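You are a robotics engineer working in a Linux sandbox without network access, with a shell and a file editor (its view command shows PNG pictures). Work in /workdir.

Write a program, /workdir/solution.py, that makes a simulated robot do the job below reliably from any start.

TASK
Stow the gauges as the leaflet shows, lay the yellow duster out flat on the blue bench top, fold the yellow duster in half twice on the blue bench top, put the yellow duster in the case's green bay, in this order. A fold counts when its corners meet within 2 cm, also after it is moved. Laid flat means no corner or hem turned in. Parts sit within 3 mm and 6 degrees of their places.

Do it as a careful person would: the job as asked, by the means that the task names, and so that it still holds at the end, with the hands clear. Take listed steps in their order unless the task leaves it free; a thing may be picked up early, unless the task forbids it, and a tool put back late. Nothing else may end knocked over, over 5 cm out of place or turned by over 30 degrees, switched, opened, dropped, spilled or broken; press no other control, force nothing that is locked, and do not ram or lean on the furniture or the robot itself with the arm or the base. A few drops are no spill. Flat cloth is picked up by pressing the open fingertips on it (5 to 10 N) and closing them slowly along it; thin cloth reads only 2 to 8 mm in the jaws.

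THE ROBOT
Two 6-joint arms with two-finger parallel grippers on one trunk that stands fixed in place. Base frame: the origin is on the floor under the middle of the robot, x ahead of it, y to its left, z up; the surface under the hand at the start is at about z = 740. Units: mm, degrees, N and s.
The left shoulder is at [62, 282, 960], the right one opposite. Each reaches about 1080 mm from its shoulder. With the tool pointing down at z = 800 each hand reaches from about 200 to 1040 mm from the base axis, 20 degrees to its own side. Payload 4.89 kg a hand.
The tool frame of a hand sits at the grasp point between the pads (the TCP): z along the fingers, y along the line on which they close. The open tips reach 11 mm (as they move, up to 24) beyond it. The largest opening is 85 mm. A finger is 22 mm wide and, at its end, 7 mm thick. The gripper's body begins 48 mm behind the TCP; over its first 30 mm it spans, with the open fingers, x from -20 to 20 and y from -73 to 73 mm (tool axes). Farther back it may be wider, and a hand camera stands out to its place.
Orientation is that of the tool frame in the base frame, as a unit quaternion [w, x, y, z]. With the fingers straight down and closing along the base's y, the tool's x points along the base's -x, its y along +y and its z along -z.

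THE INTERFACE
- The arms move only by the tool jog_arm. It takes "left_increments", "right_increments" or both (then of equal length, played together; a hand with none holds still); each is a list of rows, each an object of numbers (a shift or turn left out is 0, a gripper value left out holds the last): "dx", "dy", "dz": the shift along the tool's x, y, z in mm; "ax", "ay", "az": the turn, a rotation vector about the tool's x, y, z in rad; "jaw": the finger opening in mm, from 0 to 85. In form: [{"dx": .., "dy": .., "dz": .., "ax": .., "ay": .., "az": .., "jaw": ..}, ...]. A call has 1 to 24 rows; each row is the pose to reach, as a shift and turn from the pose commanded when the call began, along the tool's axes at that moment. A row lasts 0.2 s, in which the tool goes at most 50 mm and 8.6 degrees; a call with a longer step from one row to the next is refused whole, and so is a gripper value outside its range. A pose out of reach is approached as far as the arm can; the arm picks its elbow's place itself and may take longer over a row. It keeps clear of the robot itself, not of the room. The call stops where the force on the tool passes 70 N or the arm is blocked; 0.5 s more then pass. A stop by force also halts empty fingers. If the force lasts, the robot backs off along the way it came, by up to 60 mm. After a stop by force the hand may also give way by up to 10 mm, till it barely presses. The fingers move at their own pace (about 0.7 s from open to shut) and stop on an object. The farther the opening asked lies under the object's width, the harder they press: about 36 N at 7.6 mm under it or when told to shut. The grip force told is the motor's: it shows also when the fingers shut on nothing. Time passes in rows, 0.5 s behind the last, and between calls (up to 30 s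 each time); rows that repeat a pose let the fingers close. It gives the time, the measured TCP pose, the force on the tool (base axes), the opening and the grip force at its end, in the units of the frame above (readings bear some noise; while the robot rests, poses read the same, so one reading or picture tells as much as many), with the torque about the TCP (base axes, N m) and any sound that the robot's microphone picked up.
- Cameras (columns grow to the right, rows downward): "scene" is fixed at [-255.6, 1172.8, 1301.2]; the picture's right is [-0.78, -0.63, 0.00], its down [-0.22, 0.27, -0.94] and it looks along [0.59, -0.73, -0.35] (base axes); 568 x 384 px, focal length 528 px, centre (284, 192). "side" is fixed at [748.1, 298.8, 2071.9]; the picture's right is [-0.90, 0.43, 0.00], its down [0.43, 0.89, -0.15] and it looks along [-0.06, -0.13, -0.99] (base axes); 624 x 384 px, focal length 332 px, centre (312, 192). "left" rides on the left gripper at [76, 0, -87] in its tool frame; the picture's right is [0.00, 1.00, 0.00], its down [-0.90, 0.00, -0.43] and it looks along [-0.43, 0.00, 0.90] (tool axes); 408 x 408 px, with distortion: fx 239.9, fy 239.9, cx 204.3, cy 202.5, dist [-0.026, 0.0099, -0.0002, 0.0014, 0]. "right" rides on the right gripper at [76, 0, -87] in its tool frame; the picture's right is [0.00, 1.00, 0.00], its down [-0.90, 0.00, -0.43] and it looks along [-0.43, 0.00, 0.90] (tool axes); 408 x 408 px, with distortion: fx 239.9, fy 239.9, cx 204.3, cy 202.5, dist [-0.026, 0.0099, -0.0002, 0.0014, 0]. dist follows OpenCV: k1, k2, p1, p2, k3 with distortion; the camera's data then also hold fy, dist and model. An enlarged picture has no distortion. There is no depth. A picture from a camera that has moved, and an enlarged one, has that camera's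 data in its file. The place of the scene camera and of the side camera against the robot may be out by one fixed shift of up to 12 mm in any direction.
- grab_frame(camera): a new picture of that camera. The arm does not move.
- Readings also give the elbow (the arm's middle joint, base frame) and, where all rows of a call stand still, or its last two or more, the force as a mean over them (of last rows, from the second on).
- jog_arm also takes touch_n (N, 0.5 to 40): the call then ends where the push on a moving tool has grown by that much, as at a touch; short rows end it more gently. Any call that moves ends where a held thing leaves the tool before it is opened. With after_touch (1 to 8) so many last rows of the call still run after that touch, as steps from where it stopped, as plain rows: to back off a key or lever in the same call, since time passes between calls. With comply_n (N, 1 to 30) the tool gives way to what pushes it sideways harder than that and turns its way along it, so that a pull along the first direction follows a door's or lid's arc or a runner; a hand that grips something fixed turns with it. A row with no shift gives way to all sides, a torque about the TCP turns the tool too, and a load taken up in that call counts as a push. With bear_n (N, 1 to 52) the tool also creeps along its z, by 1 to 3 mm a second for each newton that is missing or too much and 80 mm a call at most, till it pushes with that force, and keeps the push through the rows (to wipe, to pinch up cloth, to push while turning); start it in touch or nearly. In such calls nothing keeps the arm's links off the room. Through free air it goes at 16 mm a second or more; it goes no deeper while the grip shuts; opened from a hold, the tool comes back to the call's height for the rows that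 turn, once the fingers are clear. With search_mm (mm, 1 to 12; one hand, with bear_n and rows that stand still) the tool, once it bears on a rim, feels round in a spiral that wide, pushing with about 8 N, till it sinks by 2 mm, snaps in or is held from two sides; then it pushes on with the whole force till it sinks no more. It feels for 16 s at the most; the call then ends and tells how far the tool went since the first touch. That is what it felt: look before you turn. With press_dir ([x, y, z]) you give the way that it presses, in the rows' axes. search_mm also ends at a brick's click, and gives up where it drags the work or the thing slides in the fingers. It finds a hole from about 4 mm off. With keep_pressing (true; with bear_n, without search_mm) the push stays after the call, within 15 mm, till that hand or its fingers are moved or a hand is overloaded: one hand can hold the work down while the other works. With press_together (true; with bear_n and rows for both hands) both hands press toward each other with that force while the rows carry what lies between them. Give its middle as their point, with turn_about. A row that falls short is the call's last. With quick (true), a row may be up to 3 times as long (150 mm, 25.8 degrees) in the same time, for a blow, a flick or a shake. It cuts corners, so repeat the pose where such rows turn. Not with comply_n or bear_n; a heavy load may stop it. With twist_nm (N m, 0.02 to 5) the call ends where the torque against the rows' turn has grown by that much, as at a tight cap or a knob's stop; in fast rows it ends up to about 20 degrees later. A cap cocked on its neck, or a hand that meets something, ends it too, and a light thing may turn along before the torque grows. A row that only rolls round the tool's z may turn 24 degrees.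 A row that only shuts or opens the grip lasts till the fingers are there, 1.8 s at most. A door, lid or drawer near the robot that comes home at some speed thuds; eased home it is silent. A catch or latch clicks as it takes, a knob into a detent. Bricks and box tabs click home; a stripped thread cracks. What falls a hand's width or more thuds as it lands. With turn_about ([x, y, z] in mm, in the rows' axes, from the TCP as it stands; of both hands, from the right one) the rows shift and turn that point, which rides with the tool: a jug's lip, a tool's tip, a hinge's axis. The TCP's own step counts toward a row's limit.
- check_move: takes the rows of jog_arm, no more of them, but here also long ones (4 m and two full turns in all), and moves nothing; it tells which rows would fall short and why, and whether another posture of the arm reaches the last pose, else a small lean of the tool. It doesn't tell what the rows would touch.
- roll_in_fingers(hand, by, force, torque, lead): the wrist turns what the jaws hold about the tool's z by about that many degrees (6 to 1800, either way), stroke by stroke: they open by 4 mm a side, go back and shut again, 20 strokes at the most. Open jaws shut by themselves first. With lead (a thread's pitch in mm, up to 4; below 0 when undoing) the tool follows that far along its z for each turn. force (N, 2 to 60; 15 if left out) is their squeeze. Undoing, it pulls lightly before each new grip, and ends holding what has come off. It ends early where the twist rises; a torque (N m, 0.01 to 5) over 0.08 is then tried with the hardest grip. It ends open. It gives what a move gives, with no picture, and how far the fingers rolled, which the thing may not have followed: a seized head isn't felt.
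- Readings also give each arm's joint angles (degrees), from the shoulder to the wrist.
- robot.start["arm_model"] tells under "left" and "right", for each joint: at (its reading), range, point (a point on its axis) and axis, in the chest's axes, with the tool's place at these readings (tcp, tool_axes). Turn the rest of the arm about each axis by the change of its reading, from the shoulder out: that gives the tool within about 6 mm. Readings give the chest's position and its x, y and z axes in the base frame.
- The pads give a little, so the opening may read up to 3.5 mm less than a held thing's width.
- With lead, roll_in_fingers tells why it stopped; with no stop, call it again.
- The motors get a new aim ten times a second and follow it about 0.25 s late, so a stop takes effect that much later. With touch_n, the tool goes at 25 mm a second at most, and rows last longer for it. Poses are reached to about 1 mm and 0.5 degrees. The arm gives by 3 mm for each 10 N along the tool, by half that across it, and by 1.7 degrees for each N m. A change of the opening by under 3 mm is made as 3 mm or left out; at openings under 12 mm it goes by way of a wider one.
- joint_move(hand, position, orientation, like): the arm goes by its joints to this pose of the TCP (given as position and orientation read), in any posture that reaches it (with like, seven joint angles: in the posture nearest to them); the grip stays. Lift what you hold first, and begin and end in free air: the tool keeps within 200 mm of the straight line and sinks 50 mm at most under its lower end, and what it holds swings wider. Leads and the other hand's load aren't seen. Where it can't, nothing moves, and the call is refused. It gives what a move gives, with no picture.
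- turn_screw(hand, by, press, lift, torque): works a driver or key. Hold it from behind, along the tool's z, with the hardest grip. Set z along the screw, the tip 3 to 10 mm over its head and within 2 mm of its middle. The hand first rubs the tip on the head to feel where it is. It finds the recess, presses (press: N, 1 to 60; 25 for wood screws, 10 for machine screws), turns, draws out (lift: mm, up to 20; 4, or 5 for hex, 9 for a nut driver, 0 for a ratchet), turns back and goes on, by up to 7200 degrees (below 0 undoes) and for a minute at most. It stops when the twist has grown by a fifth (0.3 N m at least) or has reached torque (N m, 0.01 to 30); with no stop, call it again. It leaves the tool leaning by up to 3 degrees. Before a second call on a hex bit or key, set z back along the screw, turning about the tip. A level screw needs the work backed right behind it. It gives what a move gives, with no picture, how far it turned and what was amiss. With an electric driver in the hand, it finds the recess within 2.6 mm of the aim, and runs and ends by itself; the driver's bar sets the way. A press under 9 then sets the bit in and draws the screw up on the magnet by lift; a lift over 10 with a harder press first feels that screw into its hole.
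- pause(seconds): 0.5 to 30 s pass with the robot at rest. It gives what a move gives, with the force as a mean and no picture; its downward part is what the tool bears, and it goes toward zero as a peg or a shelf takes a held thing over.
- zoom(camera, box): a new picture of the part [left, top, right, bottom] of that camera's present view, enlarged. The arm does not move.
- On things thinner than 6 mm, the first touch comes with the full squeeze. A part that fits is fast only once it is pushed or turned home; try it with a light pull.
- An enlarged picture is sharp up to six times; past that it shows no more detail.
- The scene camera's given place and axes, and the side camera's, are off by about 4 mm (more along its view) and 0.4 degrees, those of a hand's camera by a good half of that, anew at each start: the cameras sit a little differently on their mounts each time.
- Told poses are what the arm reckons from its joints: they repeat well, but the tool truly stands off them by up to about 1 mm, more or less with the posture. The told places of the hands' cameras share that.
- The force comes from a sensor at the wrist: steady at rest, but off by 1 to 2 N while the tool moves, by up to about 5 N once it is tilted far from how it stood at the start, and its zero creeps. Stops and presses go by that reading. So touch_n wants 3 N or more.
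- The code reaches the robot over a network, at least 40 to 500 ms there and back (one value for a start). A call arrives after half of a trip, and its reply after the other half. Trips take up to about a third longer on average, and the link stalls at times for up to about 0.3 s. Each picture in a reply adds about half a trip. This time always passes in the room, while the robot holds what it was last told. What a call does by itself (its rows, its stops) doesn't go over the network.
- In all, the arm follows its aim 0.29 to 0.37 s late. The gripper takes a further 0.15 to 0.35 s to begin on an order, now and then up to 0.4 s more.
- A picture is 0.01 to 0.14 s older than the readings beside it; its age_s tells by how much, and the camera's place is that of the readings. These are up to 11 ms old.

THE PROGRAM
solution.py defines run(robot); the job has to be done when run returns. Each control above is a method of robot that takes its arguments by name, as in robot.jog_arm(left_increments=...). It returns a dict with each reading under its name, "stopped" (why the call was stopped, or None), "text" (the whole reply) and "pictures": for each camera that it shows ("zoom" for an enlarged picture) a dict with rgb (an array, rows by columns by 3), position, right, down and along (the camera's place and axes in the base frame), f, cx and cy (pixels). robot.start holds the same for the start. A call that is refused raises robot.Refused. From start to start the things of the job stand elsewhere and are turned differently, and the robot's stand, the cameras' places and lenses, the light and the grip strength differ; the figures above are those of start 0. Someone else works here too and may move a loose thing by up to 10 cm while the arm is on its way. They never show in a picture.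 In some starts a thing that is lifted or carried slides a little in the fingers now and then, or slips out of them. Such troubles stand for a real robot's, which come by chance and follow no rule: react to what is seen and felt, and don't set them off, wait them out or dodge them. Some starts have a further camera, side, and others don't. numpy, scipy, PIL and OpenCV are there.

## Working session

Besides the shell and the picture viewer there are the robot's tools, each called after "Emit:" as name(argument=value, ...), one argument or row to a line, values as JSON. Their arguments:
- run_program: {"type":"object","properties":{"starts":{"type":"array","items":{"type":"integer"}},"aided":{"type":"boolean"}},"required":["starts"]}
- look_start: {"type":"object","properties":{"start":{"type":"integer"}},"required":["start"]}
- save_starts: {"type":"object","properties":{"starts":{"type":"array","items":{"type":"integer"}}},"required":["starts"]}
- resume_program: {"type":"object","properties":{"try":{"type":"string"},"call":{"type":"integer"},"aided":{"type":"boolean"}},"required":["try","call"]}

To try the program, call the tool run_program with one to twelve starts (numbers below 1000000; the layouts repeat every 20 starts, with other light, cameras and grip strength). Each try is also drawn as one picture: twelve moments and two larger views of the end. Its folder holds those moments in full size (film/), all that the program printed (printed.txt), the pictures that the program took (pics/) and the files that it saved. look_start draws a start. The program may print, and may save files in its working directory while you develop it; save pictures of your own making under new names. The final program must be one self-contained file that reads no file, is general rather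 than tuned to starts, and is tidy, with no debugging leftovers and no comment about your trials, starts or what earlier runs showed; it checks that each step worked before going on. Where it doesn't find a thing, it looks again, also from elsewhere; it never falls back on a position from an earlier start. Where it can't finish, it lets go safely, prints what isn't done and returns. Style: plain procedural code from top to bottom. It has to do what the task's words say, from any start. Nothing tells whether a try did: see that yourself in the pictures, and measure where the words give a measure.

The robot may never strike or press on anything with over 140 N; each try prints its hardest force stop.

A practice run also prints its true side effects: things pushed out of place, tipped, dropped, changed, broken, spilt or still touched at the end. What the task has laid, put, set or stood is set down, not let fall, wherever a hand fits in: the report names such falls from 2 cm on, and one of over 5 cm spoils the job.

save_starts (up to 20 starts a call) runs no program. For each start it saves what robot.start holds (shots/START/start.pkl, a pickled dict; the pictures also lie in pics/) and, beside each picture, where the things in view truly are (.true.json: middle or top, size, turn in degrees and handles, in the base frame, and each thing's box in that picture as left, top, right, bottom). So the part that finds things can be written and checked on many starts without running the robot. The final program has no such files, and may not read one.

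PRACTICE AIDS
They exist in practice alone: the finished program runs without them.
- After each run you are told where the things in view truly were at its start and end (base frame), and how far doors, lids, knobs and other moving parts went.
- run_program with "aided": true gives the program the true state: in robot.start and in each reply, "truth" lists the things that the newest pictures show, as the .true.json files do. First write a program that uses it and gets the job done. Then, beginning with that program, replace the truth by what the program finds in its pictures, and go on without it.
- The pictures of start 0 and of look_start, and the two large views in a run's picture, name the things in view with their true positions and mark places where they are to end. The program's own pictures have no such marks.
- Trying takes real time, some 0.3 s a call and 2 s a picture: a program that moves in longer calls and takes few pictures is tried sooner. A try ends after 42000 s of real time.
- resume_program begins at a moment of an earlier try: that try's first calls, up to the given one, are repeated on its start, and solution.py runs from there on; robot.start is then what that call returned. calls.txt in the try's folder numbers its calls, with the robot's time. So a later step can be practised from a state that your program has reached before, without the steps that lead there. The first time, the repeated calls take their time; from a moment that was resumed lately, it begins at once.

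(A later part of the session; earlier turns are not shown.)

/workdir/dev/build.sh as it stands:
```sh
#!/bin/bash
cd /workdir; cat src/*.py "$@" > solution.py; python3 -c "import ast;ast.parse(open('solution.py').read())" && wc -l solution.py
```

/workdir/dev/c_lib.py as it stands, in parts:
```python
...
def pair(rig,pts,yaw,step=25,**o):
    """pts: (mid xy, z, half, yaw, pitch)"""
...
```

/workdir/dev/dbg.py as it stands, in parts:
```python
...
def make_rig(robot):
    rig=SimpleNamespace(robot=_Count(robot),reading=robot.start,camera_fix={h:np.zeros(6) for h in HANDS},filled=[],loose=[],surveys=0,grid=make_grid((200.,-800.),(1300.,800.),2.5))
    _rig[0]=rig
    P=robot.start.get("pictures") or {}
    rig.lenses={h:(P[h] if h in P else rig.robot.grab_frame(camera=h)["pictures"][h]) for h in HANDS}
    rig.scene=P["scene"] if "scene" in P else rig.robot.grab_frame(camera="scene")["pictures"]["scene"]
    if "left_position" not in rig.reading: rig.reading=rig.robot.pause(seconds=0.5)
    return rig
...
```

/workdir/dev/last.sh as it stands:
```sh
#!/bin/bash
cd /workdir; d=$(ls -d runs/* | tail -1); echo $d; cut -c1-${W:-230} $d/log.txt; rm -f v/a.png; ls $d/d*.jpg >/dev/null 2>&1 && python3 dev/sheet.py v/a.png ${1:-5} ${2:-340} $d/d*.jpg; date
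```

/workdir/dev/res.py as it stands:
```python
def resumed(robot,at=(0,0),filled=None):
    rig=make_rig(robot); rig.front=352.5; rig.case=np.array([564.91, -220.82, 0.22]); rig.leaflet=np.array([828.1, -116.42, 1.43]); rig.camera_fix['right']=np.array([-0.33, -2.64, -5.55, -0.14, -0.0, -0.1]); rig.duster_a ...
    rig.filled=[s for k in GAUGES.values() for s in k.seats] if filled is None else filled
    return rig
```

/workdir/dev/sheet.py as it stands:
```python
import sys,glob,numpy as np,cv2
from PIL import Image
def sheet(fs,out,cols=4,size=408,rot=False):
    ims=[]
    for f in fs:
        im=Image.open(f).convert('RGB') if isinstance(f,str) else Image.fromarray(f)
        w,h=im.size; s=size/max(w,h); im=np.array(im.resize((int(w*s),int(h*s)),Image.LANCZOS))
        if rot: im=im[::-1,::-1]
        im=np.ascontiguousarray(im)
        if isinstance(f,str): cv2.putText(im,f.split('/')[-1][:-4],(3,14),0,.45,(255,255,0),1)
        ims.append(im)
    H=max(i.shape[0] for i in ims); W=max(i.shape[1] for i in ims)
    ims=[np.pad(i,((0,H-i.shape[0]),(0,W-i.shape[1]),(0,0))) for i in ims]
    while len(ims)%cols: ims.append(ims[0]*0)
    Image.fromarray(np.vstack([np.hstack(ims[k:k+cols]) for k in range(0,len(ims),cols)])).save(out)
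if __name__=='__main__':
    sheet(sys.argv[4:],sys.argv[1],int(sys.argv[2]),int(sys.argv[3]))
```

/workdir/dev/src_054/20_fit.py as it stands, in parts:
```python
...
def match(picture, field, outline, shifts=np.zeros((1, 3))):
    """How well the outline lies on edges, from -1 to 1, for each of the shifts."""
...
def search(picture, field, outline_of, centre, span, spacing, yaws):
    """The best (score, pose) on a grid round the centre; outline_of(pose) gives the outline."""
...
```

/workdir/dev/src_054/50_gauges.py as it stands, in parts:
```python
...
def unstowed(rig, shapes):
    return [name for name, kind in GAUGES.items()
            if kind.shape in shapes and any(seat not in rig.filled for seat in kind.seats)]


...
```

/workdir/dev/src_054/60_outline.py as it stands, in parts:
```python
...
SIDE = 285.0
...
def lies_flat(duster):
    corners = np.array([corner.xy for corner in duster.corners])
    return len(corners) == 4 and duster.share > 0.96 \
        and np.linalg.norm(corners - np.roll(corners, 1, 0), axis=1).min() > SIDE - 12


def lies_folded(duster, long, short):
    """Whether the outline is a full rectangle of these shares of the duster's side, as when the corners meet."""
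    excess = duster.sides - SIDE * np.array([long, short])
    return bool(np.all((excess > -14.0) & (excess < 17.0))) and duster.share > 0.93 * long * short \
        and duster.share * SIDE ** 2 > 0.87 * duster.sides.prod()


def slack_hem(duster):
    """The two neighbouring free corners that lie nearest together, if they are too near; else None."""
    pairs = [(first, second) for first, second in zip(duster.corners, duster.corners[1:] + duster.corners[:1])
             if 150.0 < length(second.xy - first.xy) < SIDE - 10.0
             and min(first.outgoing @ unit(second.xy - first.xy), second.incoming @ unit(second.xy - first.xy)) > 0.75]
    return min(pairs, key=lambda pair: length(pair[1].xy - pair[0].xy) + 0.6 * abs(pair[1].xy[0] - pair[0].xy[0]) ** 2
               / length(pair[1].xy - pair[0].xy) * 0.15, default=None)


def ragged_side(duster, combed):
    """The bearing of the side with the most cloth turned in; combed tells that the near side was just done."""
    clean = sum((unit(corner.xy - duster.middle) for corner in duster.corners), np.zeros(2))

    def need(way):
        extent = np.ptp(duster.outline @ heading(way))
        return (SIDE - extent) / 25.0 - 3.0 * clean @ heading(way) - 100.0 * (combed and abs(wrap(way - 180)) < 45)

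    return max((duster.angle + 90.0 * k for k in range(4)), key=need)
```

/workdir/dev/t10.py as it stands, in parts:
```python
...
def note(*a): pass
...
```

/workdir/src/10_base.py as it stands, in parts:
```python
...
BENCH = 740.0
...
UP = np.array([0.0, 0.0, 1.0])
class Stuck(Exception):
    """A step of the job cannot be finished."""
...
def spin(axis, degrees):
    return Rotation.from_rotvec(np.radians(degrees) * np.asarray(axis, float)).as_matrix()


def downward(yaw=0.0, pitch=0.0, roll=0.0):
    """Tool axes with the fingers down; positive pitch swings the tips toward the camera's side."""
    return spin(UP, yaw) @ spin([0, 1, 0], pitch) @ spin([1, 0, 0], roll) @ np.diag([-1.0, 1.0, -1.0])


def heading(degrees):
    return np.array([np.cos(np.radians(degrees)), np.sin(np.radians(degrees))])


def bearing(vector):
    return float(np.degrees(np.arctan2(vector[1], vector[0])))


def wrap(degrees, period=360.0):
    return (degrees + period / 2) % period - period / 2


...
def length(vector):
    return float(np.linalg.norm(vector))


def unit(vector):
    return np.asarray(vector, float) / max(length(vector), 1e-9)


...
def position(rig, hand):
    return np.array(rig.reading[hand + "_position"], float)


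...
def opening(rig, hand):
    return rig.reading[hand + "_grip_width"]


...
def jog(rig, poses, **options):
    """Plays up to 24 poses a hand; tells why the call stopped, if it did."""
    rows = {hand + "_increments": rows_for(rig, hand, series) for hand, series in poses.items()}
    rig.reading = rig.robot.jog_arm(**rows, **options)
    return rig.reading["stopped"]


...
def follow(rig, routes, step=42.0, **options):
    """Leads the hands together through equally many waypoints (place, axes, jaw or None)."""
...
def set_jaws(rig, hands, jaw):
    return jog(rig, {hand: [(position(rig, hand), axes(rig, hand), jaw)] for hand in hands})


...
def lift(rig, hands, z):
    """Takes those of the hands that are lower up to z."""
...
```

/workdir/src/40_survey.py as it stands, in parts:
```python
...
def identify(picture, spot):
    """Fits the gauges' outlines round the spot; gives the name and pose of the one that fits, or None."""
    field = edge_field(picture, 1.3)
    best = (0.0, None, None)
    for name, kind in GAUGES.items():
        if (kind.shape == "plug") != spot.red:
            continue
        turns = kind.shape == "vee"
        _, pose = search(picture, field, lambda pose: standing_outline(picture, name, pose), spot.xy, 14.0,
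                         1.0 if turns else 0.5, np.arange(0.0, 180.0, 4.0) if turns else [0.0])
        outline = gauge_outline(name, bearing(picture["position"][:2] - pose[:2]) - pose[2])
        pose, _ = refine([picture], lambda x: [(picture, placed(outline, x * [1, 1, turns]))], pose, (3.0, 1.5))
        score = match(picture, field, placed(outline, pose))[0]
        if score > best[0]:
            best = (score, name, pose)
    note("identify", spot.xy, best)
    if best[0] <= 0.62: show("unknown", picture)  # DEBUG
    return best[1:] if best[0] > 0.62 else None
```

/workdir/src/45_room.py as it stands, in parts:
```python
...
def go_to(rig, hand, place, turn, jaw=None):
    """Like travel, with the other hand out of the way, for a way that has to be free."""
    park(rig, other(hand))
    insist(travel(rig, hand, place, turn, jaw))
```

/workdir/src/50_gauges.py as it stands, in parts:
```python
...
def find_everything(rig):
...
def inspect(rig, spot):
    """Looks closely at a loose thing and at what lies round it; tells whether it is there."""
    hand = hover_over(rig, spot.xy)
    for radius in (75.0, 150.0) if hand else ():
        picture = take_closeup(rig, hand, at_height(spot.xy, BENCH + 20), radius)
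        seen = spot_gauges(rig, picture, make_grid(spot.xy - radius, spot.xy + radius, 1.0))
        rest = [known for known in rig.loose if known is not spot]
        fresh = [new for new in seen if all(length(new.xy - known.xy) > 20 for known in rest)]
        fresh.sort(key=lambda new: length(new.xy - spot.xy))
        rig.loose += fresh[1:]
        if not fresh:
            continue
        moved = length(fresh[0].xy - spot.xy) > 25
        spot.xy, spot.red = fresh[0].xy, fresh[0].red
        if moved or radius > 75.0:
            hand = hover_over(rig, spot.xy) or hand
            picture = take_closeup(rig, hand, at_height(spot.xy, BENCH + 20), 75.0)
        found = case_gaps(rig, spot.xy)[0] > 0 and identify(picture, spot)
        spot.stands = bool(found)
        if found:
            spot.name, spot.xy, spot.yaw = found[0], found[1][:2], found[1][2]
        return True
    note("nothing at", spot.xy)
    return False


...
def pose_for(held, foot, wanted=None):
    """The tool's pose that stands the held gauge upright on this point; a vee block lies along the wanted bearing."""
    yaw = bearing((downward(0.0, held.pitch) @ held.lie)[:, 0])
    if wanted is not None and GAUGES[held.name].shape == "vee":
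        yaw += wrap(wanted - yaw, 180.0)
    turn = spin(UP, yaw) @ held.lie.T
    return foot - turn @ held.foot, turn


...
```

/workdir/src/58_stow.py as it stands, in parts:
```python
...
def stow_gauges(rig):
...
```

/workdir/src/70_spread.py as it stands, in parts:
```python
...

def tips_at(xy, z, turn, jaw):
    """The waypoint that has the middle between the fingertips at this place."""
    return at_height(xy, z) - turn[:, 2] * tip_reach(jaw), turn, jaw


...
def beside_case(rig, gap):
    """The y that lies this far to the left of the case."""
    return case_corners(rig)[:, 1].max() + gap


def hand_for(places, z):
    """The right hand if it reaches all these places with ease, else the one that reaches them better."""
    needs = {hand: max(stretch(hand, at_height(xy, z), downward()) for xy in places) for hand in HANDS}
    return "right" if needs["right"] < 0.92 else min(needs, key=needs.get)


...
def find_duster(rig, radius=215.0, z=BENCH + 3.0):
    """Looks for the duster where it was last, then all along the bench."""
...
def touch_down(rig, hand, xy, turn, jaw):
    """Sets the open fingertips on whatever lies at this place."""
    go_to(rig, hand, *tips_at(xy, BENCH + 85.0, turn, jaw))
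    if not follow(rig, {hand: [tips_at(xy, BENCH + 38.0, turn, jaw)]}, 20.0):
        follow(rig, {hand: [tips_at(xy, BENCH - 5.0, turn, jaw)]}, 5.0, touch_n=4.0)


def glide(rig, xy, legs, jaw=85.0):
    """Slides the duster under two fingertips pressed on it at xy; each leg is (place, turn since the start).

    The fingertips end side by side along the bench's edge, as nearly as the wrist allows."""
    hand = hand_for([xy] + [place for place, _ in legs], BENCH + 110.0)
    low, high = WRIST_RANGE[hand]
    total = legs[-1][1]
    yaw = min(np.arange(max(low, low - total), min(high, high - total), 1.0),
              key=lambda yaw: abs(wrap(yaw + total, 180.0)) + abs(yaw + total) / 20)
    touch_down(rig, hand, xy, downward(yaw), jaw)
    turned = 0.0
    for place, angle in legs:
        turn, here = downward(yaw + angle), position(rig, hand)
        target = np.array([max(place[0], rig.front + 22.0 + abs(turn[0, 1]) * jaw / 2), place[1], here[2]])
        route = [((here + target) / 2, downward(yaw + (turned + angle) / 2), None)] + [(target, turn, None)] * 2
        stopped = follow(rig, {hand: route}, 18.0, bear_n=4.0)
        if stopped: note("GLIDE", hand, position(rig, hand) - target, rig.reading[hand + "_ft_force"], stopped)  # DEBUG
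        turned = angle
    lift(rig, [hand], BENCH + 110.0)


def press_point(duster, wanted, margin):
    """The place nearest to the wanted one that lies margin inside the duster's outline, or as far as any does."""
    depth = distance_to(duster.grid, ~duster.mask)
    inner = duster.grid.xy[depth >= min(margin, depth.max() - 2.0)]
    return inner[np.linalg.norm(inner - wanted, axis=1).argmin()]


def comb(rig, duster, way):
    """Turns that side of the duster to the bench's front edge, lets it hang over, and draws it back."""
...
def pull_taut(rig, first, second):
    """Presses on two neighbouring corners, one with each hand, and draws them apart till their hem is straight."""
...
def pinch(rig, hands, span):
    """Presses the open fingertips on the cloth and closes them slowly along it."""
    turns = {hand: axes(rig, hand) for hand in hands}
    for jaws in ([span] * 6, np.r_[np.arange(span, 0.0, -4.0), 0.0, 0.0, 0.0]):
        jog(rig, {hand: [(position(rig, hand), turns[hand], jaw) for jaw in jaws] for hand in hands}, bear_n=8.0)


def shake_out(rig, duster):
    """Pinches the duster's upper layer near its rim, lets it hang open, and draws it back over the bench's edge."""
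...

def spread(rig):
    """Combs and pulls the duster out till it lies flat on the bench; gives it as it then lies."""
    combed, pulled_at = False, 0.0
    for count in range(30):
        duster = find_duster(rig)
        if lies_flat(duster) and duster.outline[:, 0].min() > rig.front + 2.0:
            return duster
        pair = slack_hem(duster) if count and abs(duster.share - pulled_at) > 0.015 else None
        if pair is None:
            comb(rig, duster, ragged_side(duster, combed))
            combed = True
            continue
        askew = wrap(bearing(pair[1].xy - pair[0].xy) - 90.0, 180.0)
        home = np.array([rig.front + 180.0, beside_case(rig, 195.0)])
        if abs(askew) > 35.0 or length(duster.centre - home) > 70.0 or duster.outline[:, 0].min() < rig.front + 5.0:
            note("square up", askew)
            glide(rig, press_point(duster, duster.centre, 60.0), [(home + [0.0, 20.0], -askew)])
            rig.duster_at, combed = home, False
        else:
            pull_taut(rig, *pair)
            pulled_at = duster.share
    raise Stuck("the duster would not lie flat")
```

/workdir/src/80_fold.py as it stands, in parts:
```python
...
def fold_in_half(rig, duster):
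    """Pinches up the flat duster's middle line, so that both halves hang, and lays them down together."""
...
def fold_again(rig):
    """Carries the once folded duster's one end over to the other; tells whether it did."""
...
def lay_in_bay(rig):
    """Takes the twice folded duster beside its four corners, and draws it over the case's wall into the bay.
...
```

View /workdir/v/a.png

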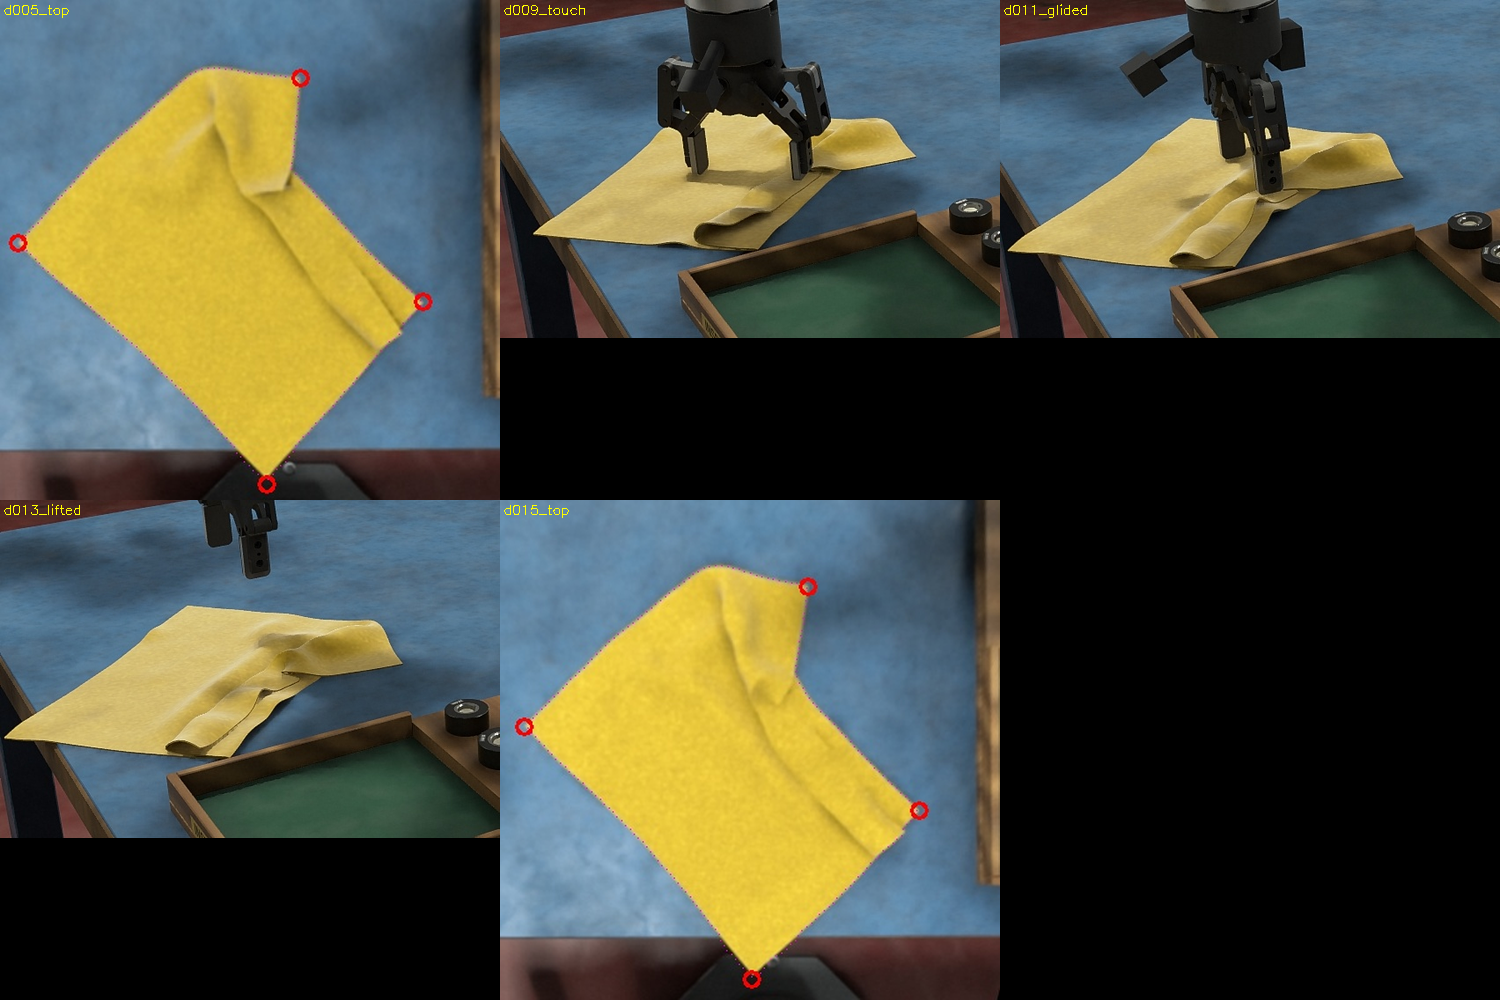

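```bash
cd /workdir && for s in 104 107 114 115 117 119; do echo == $s; grep -v -E "\] (case|held|push|seat|identify|grip|calibration|survey|front|check|holding|clamped) " runs/058_start$s/log.txt | sed -E 's/\[\[.*//' | cut -c1-110 | awk '{$2="";print}' | tr '\n' '|' | sed 's/duster \[[^]]*\] //g; s/stopped in row[^|]*//g'; echo; done
```

```text
== 104
[39  set down large plug [665.42 173.62 759.7 ] 789.4 14.8 |[98  LOST vee block [582.48 19.07 808.5 ] 846.9 18.7 |[108  rigid [-1.49 -0.17 -0. ]|[121  set down vee block [ 875.28 -259.62 759.75] 779.3 28.1 |[206  LOST middle ring [ 747.48 -313.33 808.3 ] 834.9 29.2 |[226  [237. 189.] 57.92 share 0.38 whole 1 0.38|[226  comb 327.92|[237  [245. 242.] 60.49 share 0.51 whole 3 0.51|[237  square up 70.82|[244  [258. 233.] 69.46 share 0.52 whole 3 0.53|[244  pull [693.17 31.51] [684.95 280.91]|[248  pulled [0.9, -2.5, 6.7] [0.8, 0.9, 5.4] None|[253  [288. 260.] 85.47 share 0.71 whole 3 0.71|[253  comb 175.47|[265  [285. 284.] 0.0 share 0.79 whole 4 0.8|[265  comb 270.0|[277  [288. 285.] 9.24 share 0.82 whole 4 0.83|[277  pull [790.62 76.65] [765.61 235.59]|[281  pulled [1.6, -2.8, 6.0] [0.0, 1.2, 6.8] None|[286  [290. 285.] 6.54 share 0.99 whole 4 FLAT 1.0|[300  [291. 146.] -89.57 share 0.51 whole 4 0.5|[300  jut -24.0 90.43 78.7|[309  [288. 145.] -0.49 share 0.51 whole 4 0.53|[309  jut 18.64 -0.49 1.22|[321  [149. 148.] -85.36 share 0.26 whole 4 0.27|[323  jut -122.39 184.64 -1.32|[334  [149. 148.] 0.0 share 0.27 whole 4 0.27|[334  jut 20.45 0.0 -1.0|[346  [149. 148.] -90.0 share 0.27 whole 3 0.28|[346  in bay 80.31|
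== 107
[78  nothing at [486.41 467.39]|[90  set down vee block [574.33 250.09 760.52] 778.8 28.1 |[193  [225. 169.] 41.1 share 0.32 whole 1 0.33|[193  comb 131.1|[204  [233. 209.] 64.54 share 0.39 whole 2 0.4|[204  square up 76.38|[211  [264. 193.] 53.42 share 0.42 whole 2 0.43|[211  comb 323.42|[220  [248. 222.] -75.13 share 0.47 whole 3 0.48|[220  comb 14.87|[231  [280. 259.] 17.19 share 0.71 whole 4 0.73|[231  square up 19.03|[238  [278. 258.] 4.08 share 0.71 whole 4 0.73|[238  pull [682.04 86.55] [667.36 278.01]|[242  pulled [0.4, -1.2, 6.2] [0.0, 2.0, 8.6] None|[247  [286. 282.] -85.3 share 0.84 whole 4 0.86|[247  pull [382.91 292.31] [404.64 91.89]|[251  pulled [0.5, -3.4, 9.4] [0.7, 2.1, 5.2] None|[256  [292. 284.] -84.87 share 0.95 whole 4 0.96|[256  pull [686.94 67.26] [662.42 338.28]|[260  pulled [1.0, -1.8, 6.2] [0.0, 1.7, 6.0] None|[265  [292. 285.] 3.18 share 0.97 whole 4 FLAT 0.99|[279  [293. 144.] -90.0 share 0.51 whole 4 0.51|[279  jut -24.0 90.0 79.09|[288  [288. 146.] 1.09 share 0.5 whole 4 0.52|[288  jut 18.94 1.09 1.59|[300  [150. 146.] -89.83 share 0.26 whole 3 0.27|[302  jut -120.0 180.17 1.76|[313  [150. 149.] 2.38 share 0.26 whole 3 0.27|[313  jut 23.8 2.38 -0.82|[325  [152. 148.] -0.95 share 0.27 whole 3 0.28|[325  in bay 78.23|
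== 114
[35  LOST small plug [637. 46.83 807.6 ] 856.4 6.8 |[48  fallen small plug 0.55 [659.18 11.91 747.89] [ 0.51 -0.86 0.01]|[49  rescue right -59.16 0.0 0.61 17.6 8.23|[56  set down small plug [604.51 -19.07 760.18] 767.2 17.6 |[68  fallen small plug 0.56 [606.07 -18.06 748.29] [ 1. 0.01 -0.06]|[69  rescue right 0.49 45.0 -48.47 15.0 23.32|[76  set down small plug [604.81 -19.76 759.17] 793.3 14.7 |[137  nothing at [684.9 365.36]|[145  LOST vee block [726.14 17.59 808. ] 846.3 18.7 |[242  [223. 222.] -70.03 share 0.42 whole 2 0.44|[242  comb 19.97|[253  [301. 237.] 1.74 share 0.71 CUT 4 0.72|[255  [304. 238.] 1.44 share 0.71 whole 4 0.72|[255  square up 1.63|[262  [295. 255.] -3.69 share 0.72 whole 4 0.74|[262  pull [483.25 124.73] [481.13 -56.41]|[266  pulled [0.9, -1.3, 7.9] [0.2, 2.3, 7.4] None|[271  [287. 287.] 0.9 share 0.96 whole 4 0.95|[271  square up -89.12|[278  [289. 282.] 78.93 share 0.93 whole 4 0.94|[278  square up 78.78|[285  [286. 281.] 8.58 share 0.93 whole 4 0.94|[285  square up -80.35|[292  [289. 282.] 74.59 share 0.91 whole 4 0.92|[292  square up 74.35|[299  [286. 283.] 9.09 share 0.9 whole 4 0.9|[299  pull [484.94 148.37] [ 510.08 -101.87]|[303  pulled [1.3, -1.3, 7.5] [-0.4, 2.0, 5.3] None|[308  [288. 287.] -81.61 share 0.96 whole 4 0.98|[308  square up -81.59|[315  [290. 279.] 75.19 share 0.91 whole 4 0.92|[315  comb 75.19|[324  [293. 281.] 0.0 share 0.96 whole 4 0.96|[324  pull [784.52 -78.93] [792.85 183.84]|[328  pulled [-0.1, -1.4, 6.9] [-0.5, 0.1, 4.4] None|[333  [289. 288.] 88.89 share 1.0 whole 4 FLAT 1.0|[347  [287. 144.] -90.0 share 0.51 whole 4 0.51|[347  jut -26.0 90.0 26.19|[356  [290. 144.] 0.89 share 0.51 whole 4 0.53|[356  jut 18.0 0.89 2.11|[368  [149. 143.] -88.59 share 0.26 whole 4 0.27|[370  jut -127.0 181.41 1.97|[381  [148.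 146.] -88.97 share 0.26 whole 3 0.27|[381  jut 21.37 1.03 -0.0|[394  [151. 147.] -0.46 share 0.26 whole 2 0.28|[394  in bay 77.03|
== 115
[81  set down cylinder square [740.3 85.37 759.8 ] 786.4 19.5 |[177  [243. 192.] 49.8 share 0.41 whole 1 0.42|[177  comb 139.8|[188  [236. 231.] -32.87 share 0.42 whole 2 0.45|[188  comb 57.13|[197  [295. 214.] 10.79 share 0.49 whole 3 0.5|[197  pull [712.83 -16.64] [730.75 204.95]|[201  pulled [-1.2, -2.9, 8.1] [1.0, 2.4, 5.7] None|[206  [286. 277.] 85.37 share 0.72 whole 4 0.73|[206  comb 355.37|[217  [293. 218.] 15.24 share 0.71 whole 4 0.72|[217  square up 14.58|[224  [292. 224.] 7.6 share 0.71 whole 4 0.73|[224  pull [776.44 48.79] [756.1 221.44]|[228  pulled [0.8, -2.9, 5.0] [-1.3, 2.4, 6.1] None|[233  [287. 286.] -82.45 share 0.94 whole 4 0.95|[233  pull [469.74 217.27] [501.84 -28.25]|[237  pulled [0.3, -4.8, 8.0] [0.3, 3.0, 7.6] None|[242  [288. 288.] -82.06 share 0.98 whole 4 FLAT 1.0|[256  [288. 143.] 89.58 share 0.5 whole 4 0.51|[256  jut -26.08 89.58 77.99|[265  [289. 144.] 8.23 share 0.5 whole 4 0.52|[265  jut 20.61 8.23 2.31|[272  [288. 144.] 3.83 share 0.51 whole 4 0.52|[272  jut 19.22 3.83 1.17|[279  [288. 144.] 0.54 share 0.5 whole 4 0.52|[279  jut 21.5 0.54 0.31|[291  [148. 147.] 0.51 share 0.26 whole 4 0.27|[293  jut -122.48 180.51 -0.5|[304  [149. 147.] 0.51 share 0.26 whole 4 0.27|[304  jut 19.36 0.51 2.0|[316  [150. 149.] -3.83 share 0.26 whole 3 0.27|[316  in bay 82.91|
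== 117
[88  fallen middle ring 0.22 [570.31 495. 754.52] [-0.37 0.93 -0.03]|[91  nothing at [655.84 429.46]|[184  [243. 214.] 8.29 share 0.43 whole 3 0.44|[184  comb 278.29|[195  [266. 247.] -68.43 share 0.62 whole 3 0.64|[195  pull [722.73 46.63] [645.48 301.29]|[199  pulled [2.5, -5.3, 6.6] [-1.6, 6.1, 6.9] None|[204  [276. 253.] -72.65 share 0.68 whole 3 0.7|[204  square up -56.54|[211  [285. 254.] -54.88 share 0.7 whole 4 0.71|[211  square up -74.08|[218  [282. 262.] 2.51 share 0.74 whole 4 0.74|[218  pull [595.32 24.24] [669.3 275.89]|[222  pulled [0.3, -2.0, 6.2] [-0.4, 1.8, 5.1] None|[227  [288. 280.] 89.4 share 0.81 whole 4 0.82|[227  square up 89.71|[234  [289. 255.] 14.88 share 0.78 whole 4 0.8|[234  pull [364.17 203.04] [410.96 30.61]|[238  pulled [1.1, -1.8, 8.0] [-0.7, 1.7, 7.3] None|[243  [287. 287.] -74.95 share 0.96 whole 4 0.98|[243  square up 15.44|[250  [286. 284.] 4.76 share 0.94 whole 4 0.96|[250  pull [688.08 35.4 ] [664.01 281.8 ]|[254  pulled [0.4, -2.5, 6.2] [-1.4, 2.3, 6.8] None|[259  [286. 286.] 5.49 share 0.98 whole 4 FLAT 0.99|[273  [291. 144.] -89.12 share 0.5 whole 3 0.53|[273  jut -26.0 90.88 74.43|[282  [291. 144.] 2.65 share 0.51 whole 3 0.52|[282  jut 19.56 2.65 1.45|[289  [289. 143.] 0.61 share 0.5 whole 4 0.53|[289  jut 18.51 0.61 -0.7|[301  [148. 146.] 88.07 share 0.26 whole 4 0.27|[303  jut -119.92 178.07 1.74|[314  [150. 147.] -0.36 share 0.26 whole 4 0.27|[314  jut 21.37 -0.36 -1.15|[326  [151. 149.] -2.85 share 0.27 whole 4 0.26|[326  in bay 86.62|
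== 119
[68  set down small plug [770.41 9.74 759.69] 788.3 14.9 |[91  nothing at [748.78 395.54]|[103  set down cylinder square [650.36 190.5 759.69] 786.3 19.5 |[116  rigid [2.4 0.2 0. ]|[132  set down vee block [741.21 84.63 759.73] 779.4 27.9 |[217  [240. 185.] 41.83 share 0.38 whole 2 0.38|[217  comb 311.83|[228  [263. 220.] 76.73 share 0.54 whole 3 0.55|[228  pull [525.55 242.93] [483.38 62.44]|[232  pulled [-1.5, -3.0, 7.9] [0.7, 2.5, 6.4] None|[237  [285. 219.] 76.27 share 0.68 whole 3 0.69|[237  square up 47.44|[244  [284. 224.] 53.67 share 0.64 whole 3 0.65|[244  pull [684.51 83.52] [574.06 314.09]|[248  pulled [0.6, -1.4, 6.0] [0.0, 2.1, 6.8] None|[253  [284. 261.] -63.01 share 0.72 whole 2 0.73|[253  comb 206.99|[262  [287. 284.] -74.91 share 0.96 whole 4 FLAT 0.98|[276  [289. 145.] -89.53 share 0.51 whole 4 0.51|[276  jut -26.0 90.47 77.26|[285  [289. 144.] -0.43 share 0.51 whole 4 0.52|[285  jut 20.96 -0.43 1.9|[297  [149. 144.] -88.42 share 0.26 whole 4 0.27|[299  jut -124.05 181.58 -2.13|[310  [148. 146.] -87.98 share 0.26 whole 4 0.27|[310  jut 20.68 2.02 -0.11|[322  [149. 145.] -2.66 share 0.26 whole 4 0.27|[322  in bay 77.83|
```

```bash
cd /workdir && rm -rf dev/src_058 && cp -r src dev/src_058 && python3 - <<'EOF'
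import re
def sub(f,a,b,n=1):
    s=open(f).read(); assert s.count(a)>=1,(f,a); open(f,'w').write(s.replace(a,b) if n==0 else s.replace(a,b,n))
sub('src/40_survey.py','if best[0] <= 0.62: show','if best[0] <= 0.73: show')
sub('src/40_survey.py','return best[1:] if best[0] > 0.62 else None','return best[1:] if best[0] > 0.73 else None')
sub('src/50_gauges.py','''        spot.stands = bool(found)
        if found:''','''        spot.stands = bool(found) and found[0] in unstowed(rig)
        if spot.stands:''')
sub('src/50_gauges.py','''        yaw += wrap(wanted - yaw, 180.0)
''','''        favoured = np.copysign(30.0, held.yaw)
        yaw += favoured + wrap(wanted - yaw - favoured, 180.0)
''')
sub('src/70_spread.py','''    """Sets the open fingertips on whatever lies at this place."""
    go_to(rig, hand, *tips_at(xy, BENCH + 85.0, turn, jaw))
    if not follow(rig, {hand: [tips_at(xy, BENCH + 38.0, turn, jaw)]}, 20.0):
        follow(rig, {hand: [tips_at(xy, BENCH - 5.0, turn, jaw)]}, 5.0, touch_n=4.0)
''','''    """Sets the open fingertips on whatever lies at this place; gives the wrist's torque from before that."""
    go_to(rig, hand, *tips_at(xy, BENCH + 85.0, turn, jaw))
    stopped = follow(rig, {hand: [tips_at(xy, BENCH + 38.0, turn, jaw)]}, 20.0)
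    unloaded = np.array(rig.reading[hand + "_wrist_torque"])
    if not stopped:
        follow(rig, {hand: [tips_at(xy, BENCH - 5.0, turn, jaw)]}, 5.0, touch_n=4.0)
    return unloaded


def level_fingers(rig, hand, yaw, unloaded):
    """Rolls the hand till both fingertips bear on the cloth, also where it is unevenly thick; gives the roll."""
    roll, change = 0.0, 0.0
    for _ in range(6):
        jog(rig, {hand: [(position(rig, hand), downward(yaw, 0.0, roll), None)] * 4}, bear_n=GLIDE_PUSH)
        lever = 1000.0 * (rig.reading[hand + "_wrist_torque"] - unloaded)[:2] @ heading(yaw) / GLIDE_PUSH
        note("  level", roll, lever, rig.reading[hand + "_ft_force"], position(rig, hand)[2])
        if abs(lever) < 24.0:
            break
        change = -change / 2 if change * lever < 0 else change or np.copysign(1.4, lever)
        roll += change
    return roll
''')
sub('src/70_spread.py','''def tips_at(xy, z, turn, jaw):''','''GLIDE_PUSH = 5.0


def tips_at(xy, z, turn, jaw):''')
sub('src/70_spread.py','''    touch_down(rig, hand, xy, downward(yaw), jaw)
    turned = 0.0
    for place, angle in legs:
        turn, here = downward(yaw + angle), position(rig, hand)''','''    roll = level_fingers(rig, hand, yaw, touch_down(rig, hand, xy, downward(yaw), jaw))
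    turned = 0.0
    for place, angle in legs:
        turn, here = downward(yaw + angle, 0.0, roll), position(rig, hand)''')
sub('src/70_spread.py','downward(yaw + (turned + angle) / 2), None)]','downward(yaw + (turned + angle) / 2, 0.0, roll), None)]')
sub('src/70_spread.py','18.0, bear_n=4.0)','18.0, bear_n=GLIDE_PUSH)')
s=open('src/70_spread.py').read()
s=s[:s.index('def spread(rig):')]+'''def askew(pair):
    """By how many degrees the line through two corners runs askew to the bench's front edge."""
    return wrap(bearing(pair[1].xy - pair[0].xy) - 90.0, 180.0)


def square_up(rig, duster, pair, home):
    """Slides the duster to home, with the hem between these corners along the bench's front edge."""
    note("square up", askew(pair))
    xy = press_point(duster, duster.centre, 60.0)
    glide(rig, xy, [(home + spin(UP, -askew(pair))[:2, :2] @ (xy - duster.centre), -askew(pair))])
    rig.duster_at = home


def spread(rig):
    """Combs and pulls the duster out till it lies flat on the bench; gives it as it then lies."""
    home = np.array([rig.front + 185.0, beside_case(rig, 205.0)])
    last, best, idle = None, 0.0, 0
    for _ in range(40):
        duster = find_duster(rig)
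        on_bench = duster.outline[:, 0].min() > rig.front + 3.0
        if on_bench and lies_flat(duster):
            return duster
        best, idle = (duster.share, 0) if duster.share > best + 0.015 else (best, idle + 1)
        pairs = slack_hems(duster) if last and idle % 4 < 3 else []
        ready = [pair for pair in pairs if on_bench and abs(askew(pair)) < 35.0 and length(duster.centre - home) < 75.0]
        if idle > 9:
            shake_out(rig, duster)
            last, best = None, 0.0
        elif ready and not (idle and last is pull_taut):
            pull_taut(rig, *ready[0])
            last = pull_taut
        elif len(pairs) > len(ready) and last is not square_up:
            square_up(rig, duster, next(pair for pair in pairs if pair not in ready), home)
            last = square_up
        else:
            comb(rig, duster, ragged_side(duster, last is comb))
            last = comb
    raise Stuck("the duster would not lie flat")


'''
s=s.replace('next(pair for pair in pairs if pair not in ready)','next(pair for pair in pairs if all(pair is not each for each in ready))')
open('src/70_spread.py','w').write(s)
s=open('src/60_outline.py').read()
a=s.index('def slack_hem'); b=s.index('def ragged_side')
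s=s[:a]+'''def slack_hems(duster):
    """The pairs of neighbouring free corners that lie too near together, the nearest first."""
    pairs = [(first, second) for first, second in zip(duster.corners, duster.corners[1:] + duster.corners[:1])
             if 150.0 < length(second.xy - first.xy) < SIDE - 10.0
             and min(first.outgoing @ unit(second.xy - first.xy), second.incoming @ unit(second.xy - first.xy)) > 0.75]
    return sorted(pairs, key=lambda pair: length(pair[1].xy - pair[0].xy))


'''+s[b:]
open('src/60_outline.py','w').write(s)
EOF
cat > dev/c1.py <<'EOF'
def run(robot):
    rig=resumed(robot,(515,71))
    spread(rig)
EOF
dev/cb.sh
```

```text
1919 solution.py
```

Emit:
resume_program(
  try="058_start112",
  call=259,
  aided=true,
)

```text
start 112: the program ran to its end; ended at 597 s after 53 calls; force stops 0; side effects: none; picture: runs/060_start112/film.png
truly, at the start (base frame, mm): small setting ring middle [455.0, -373.0, 748.0], turned 110.0 degrees; small master plug middle [776.0, -133.0, 762.0], turned -101.0 degrees; middle setting ring middle [530.0, -382.0, 748.0], turned -125.0 degrees; middle master plug middle [751.0, 49.0, 762.0], turned 93.0 degrees; large setting ring middle [645.0, -456.0, 748.0], turned 48.0 degrees; large master plug middle [555.0, 49.0, 762.0], turned 67.0 degrees; small vee block middle [679.0, 66.0, 755.0], turned -123.0 degrees; small vee block middle [706.0, -25.0, 755.0], turned 16.0 degrees; cylinder square middle [673.0, -94.0, 763.0], turned 176.0 degrees; yellow duster middle [558.0, 403.0, 758.0], its own corners [[607.0, 446.0, 742.0], [584.0, 332.0, 775.0], [516.0, 273.0, 741.0], [526.0, 469.0, 741.0]], 35% lying open; blue bench top top [700.0, -10.0, 740.0], turned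 -90.0 degrees; case's green bay top [493.0, -220.0, 750.0], turned -90.0 degrees; wooden case middle [565.0, -220.0, 757.0], turned -90.0 degrees
truly, at the end (base frame, mm): small setting ring middle [617.0, -156.0, 770.0], turned -172.0 degrees; small master plug middle [712.0, -158.0, 772.0], turned -101.0 degrees; middle setting ring middle [617.0, -216.0, 770.0], turned -125.0 degrees; middle master plug middle [713.0, -220.0, 772.0], turned 18.0 degrees; large setting ring middle [618.0, -282.0, 770.0], turned 49.0 degrees; large master plug middle [713.0, -282.0, 772.0], turned 67.0 degrees; small vee block middle [666.0, -254.0, 765.0], turned 91.0 degrees; small vee block middle [667.0, -186.0, 765.0], turned -90.0 degrees; cylinder square middle [666.0, -299.0, 773.0], turned -92.0 degrees; yellow duster middle [531.0, 107.0, 742.0], its own corners [[394.0, -33.0, 741.0], [384.0, 246.0, 742.0], [670.0, 253.0, 741.0], [677.0, -29.0, 741.0]], 100% lying open; blue bench top top [700.0, -10.0, 740.0], turned -90.0 degrees; case's green bay top [494.0, -220.0, 750.0], turned -90.0 degrees
```

```bash
cd /workdir && W=130 dev/last.sh 5 300
```

```text
runs/060_start112
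[5 482s] duster [516.1  71.1] [284. 256.] 46.12 share 0.71 whole 4  0.73 [[446,-47,767],[329,58,742],[523,261,741],[658,30,741]]
[5 482s] comb 136.12
[9 491s]   level 0.0 -46.83 [-0.2, -1.1, 5.1] 752.4
[10 492s]   level -1.4 21.23 [0.3, -1.1, 5.5] 752.2
[16 506s] duster [570.2 105.9] [286. 252.] 85.68 share 0.72 whole 4  0.73 [[608,-37,754],[439,-26,742],[456,253,741],[704,169,741]
[16 506s] pull [632.52 -36.33] [702.76 168.42]
[20 518s] pulled [-0.2, -2.4, 6.1] [1.4, 2.9, 5.9] None
[25 530s] duster [570.6  85.3] [288. 255.] 80.8 share 0.75 whole 4  0.76 [[602,-62,754],[432,-38,742],[467,243,741],[720,190,741]]
[25 530s] pull [624.08 -66.33] [718.54 190.35]
[29 540s] pulled [0.2, -1.2, 5.0] [0.0, 0.6, 6.0] None
[34 552s] duster [578.1  82.2] [288. 259.] 82.39 share 0.76 whole 4  0.77 [[603,-64,754],[434,-41,742],[469,240,741],[725,188,741]
[34 552s] square up 81.68
[38 562s]   level 0.0 -29.97 [-0.1, -0.4, 5.1] 752.5
[39 564s]   level -1.4 32.87 [0.6, -0.8, 3.4] 752.5
[40 565s]   level -0.7 2.56 [-0.3, -0.8, 5.0] 752.3
[44 573s] duster [538.4  83.1] [288. 260.] 3.57 share 0.76 whole 4  0.76 [[398,29,753],[388,199,742],[671,221,741],[663,-41,741]]
[44 573s] pull [387.66 197.75] [402.38   3.95]
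[48 584s] pulled [0.6, -1.3, 8.6] [-0.8, 0.4, 6.3] None
[53 596s] duster [530.2 107.3] [286. 283.] 1.84 share 0.98 whole 4 FLAT 1.0 [[394,-33,741],[384,246,742],[670,253,741],[677,-29,74
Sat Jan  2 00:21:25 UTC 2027
```

```bash
cd /workdir && cat > dev/h_cycle.py <<'EOF'
def shake_variant(rig, duster, kind):
    note("SHAKE", kind)
    rim = duster.outline[np.linalg.norm(duster.outline - duster.middle, axis=1).argmax()]
    xy = press_point(duster, rim if kind != 'middle' else duster.middle, 32.0)
    y = beside_case(rig, 225.0)
    hand = hand_for([xy, (rig.front + 300.0, y)], BENCH + 330.0)
    turn = downward(wrap(bearing(rim - duster.middle), 180.0))
    touch_down(rig, hand, xy, turn, 44.0)
    pinch(rig, [hand], 44.0)
    note('pinched', opening(rig, hand))
    way = {'drag': ((-45, 330), (-45, 130), (40, 45), (290, 22), (300, 14)),
           'heap': ((200, 360), (200, 200), (200, 30)),
           'middle': ((-45, 300), (-45, 200), (40, 160), (150, 120), (190, 30))}[kind]
    follow(rig, {hand: [tips_at(xy, BENCH + 330.0, turn, 0.0)] + [
        tips_at((rig.front + x, y), BENCH + z, downward(), 0.0) for x, z in way]}, 22.0)
    set_jaws(rig, [hand], 50.0)
    lift(rig, [hand], BENCH + 140.0)
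    rig.duster_at = np.array([rig.front + 170.0, y])
def run(robot):
    rig=make_rig(robot); rig.front=0.; rig.leaflet=np.array([2000.,0,0])
    find_everything(rig)
    try: stow_gauges(rig)
    except Stuck as e: note('STUCK',str(e)); return
    rig.duster_at = rig.grid.xy[rig.duster_area if rig.duster_area.any() else rig.bench].mean(0)
    kinds=['heap','middle','drag']; k=int(abs(rig.case[0]*1000))%3
    try:
        for cycle in range(3):
            note('CYCLE',cycle)
            fold_in_half(rig, spread(rig))
            ok=fold_again(rig)
            if cycle==1 and ok: ok=lay_in_bay(rig)
            d=find_duster(rig,170.)
            c=np.array(_truth[0]['own_corners'])
            note('PACKET',ok,d.sides,d.share,lies_folded(d,.5,.5),'gap',np.linalg.norm(c[:,None]-c[None],axis=2).max())
            shake_variant(rig,d,kinds[(k+cycle)%3])
        note('CYCLE',3); spread(rig); note('END')
    except Stuck as e: note('STUCK',str(e))
EOF
dev/build.sh dev/dbg.py dev/h_cycle.py
cat > dev/brief.py <<'EOF'
import sys,re,glob
for d in sorted(glob.glob(f'runs/{sys.argv[1]}_start*')):
    out=[]
    for l in open(d+'/log.txt'):
        m=re.match(r'\[(\d+) (\d+)s\] +(.*)',l)
        if not m: continue
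        n,t,x=m.groups(); w=x.split()
        if w[0]=='duster':
            s=re.search(r'share ([\d.]+) (\w+) (\d) ?(FLAT)?',x)
            if s.group(2)=='whole': out.append(s.group(1)[1:]+('F' if s.group(4) else ''))
        elif w[0] in('comb','pull','square','shake'): out.append(w[0][0].upper() if w[0]!='shake' else 'SHAKE')
        elif w[0]=='LOST': out.append(f'lost({w[1][0]}{w[2][0]})')
        elif w[0]=='fallen': out.append(f'fallen({w[3]})')
        elif w[0]=='jut': out.append('j')
        elif w[0]=='CYCLE': out.append(f'\n   [{n}]')
        elif w[0]=='holding': 
            if min(map(float,w[1:]))<2.0 or max(map(float,w[1:]))>5: out.append('h'+'/'.join(w[1:]))
        elif w[0] in('SHAKE','PACKET','STUCK','GRIP','ENTRY','CARRY','GLIDE','END','pinched','in') : out.append(f'[{n}]'+re.sub(r' +',' ',x)[:70])
        elif w[0]=='survey': out.append('survey')
    print(d[5:],t+'s',' '.join(out))
EOF
python3 dev/brief.py 058 | head -3
```

```text
1949 solution.py
058_start101 795s survey lost(mp) fallen(0.6) [99]GRIP FAILED 14.7 [-0.34 0.39 -0.25] None fallen(0.64) lost(mp) survey survey survey survey survey [260]ENTRY None [ 0.32 3.16 40.5 ] lost(vb) lost(cs) fallen(0.89) lost(cs) fallen(0.79) lost(vb) survey survey survey survey survey
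058_start104 735s survey lost(vb) lost(mr) .38 C .51 S .52 P .71 C .79 C .82 P .99F .51 j .51 j .26 j .27 j .27 [346]in bay 80.31
058_start107 622s survey .32 C .39 S .42 C .47 C .71 S .71 P .84 P .95 P .97F .51 j .5 j .26 j .26 j .27 [325]in bay 78.23
```

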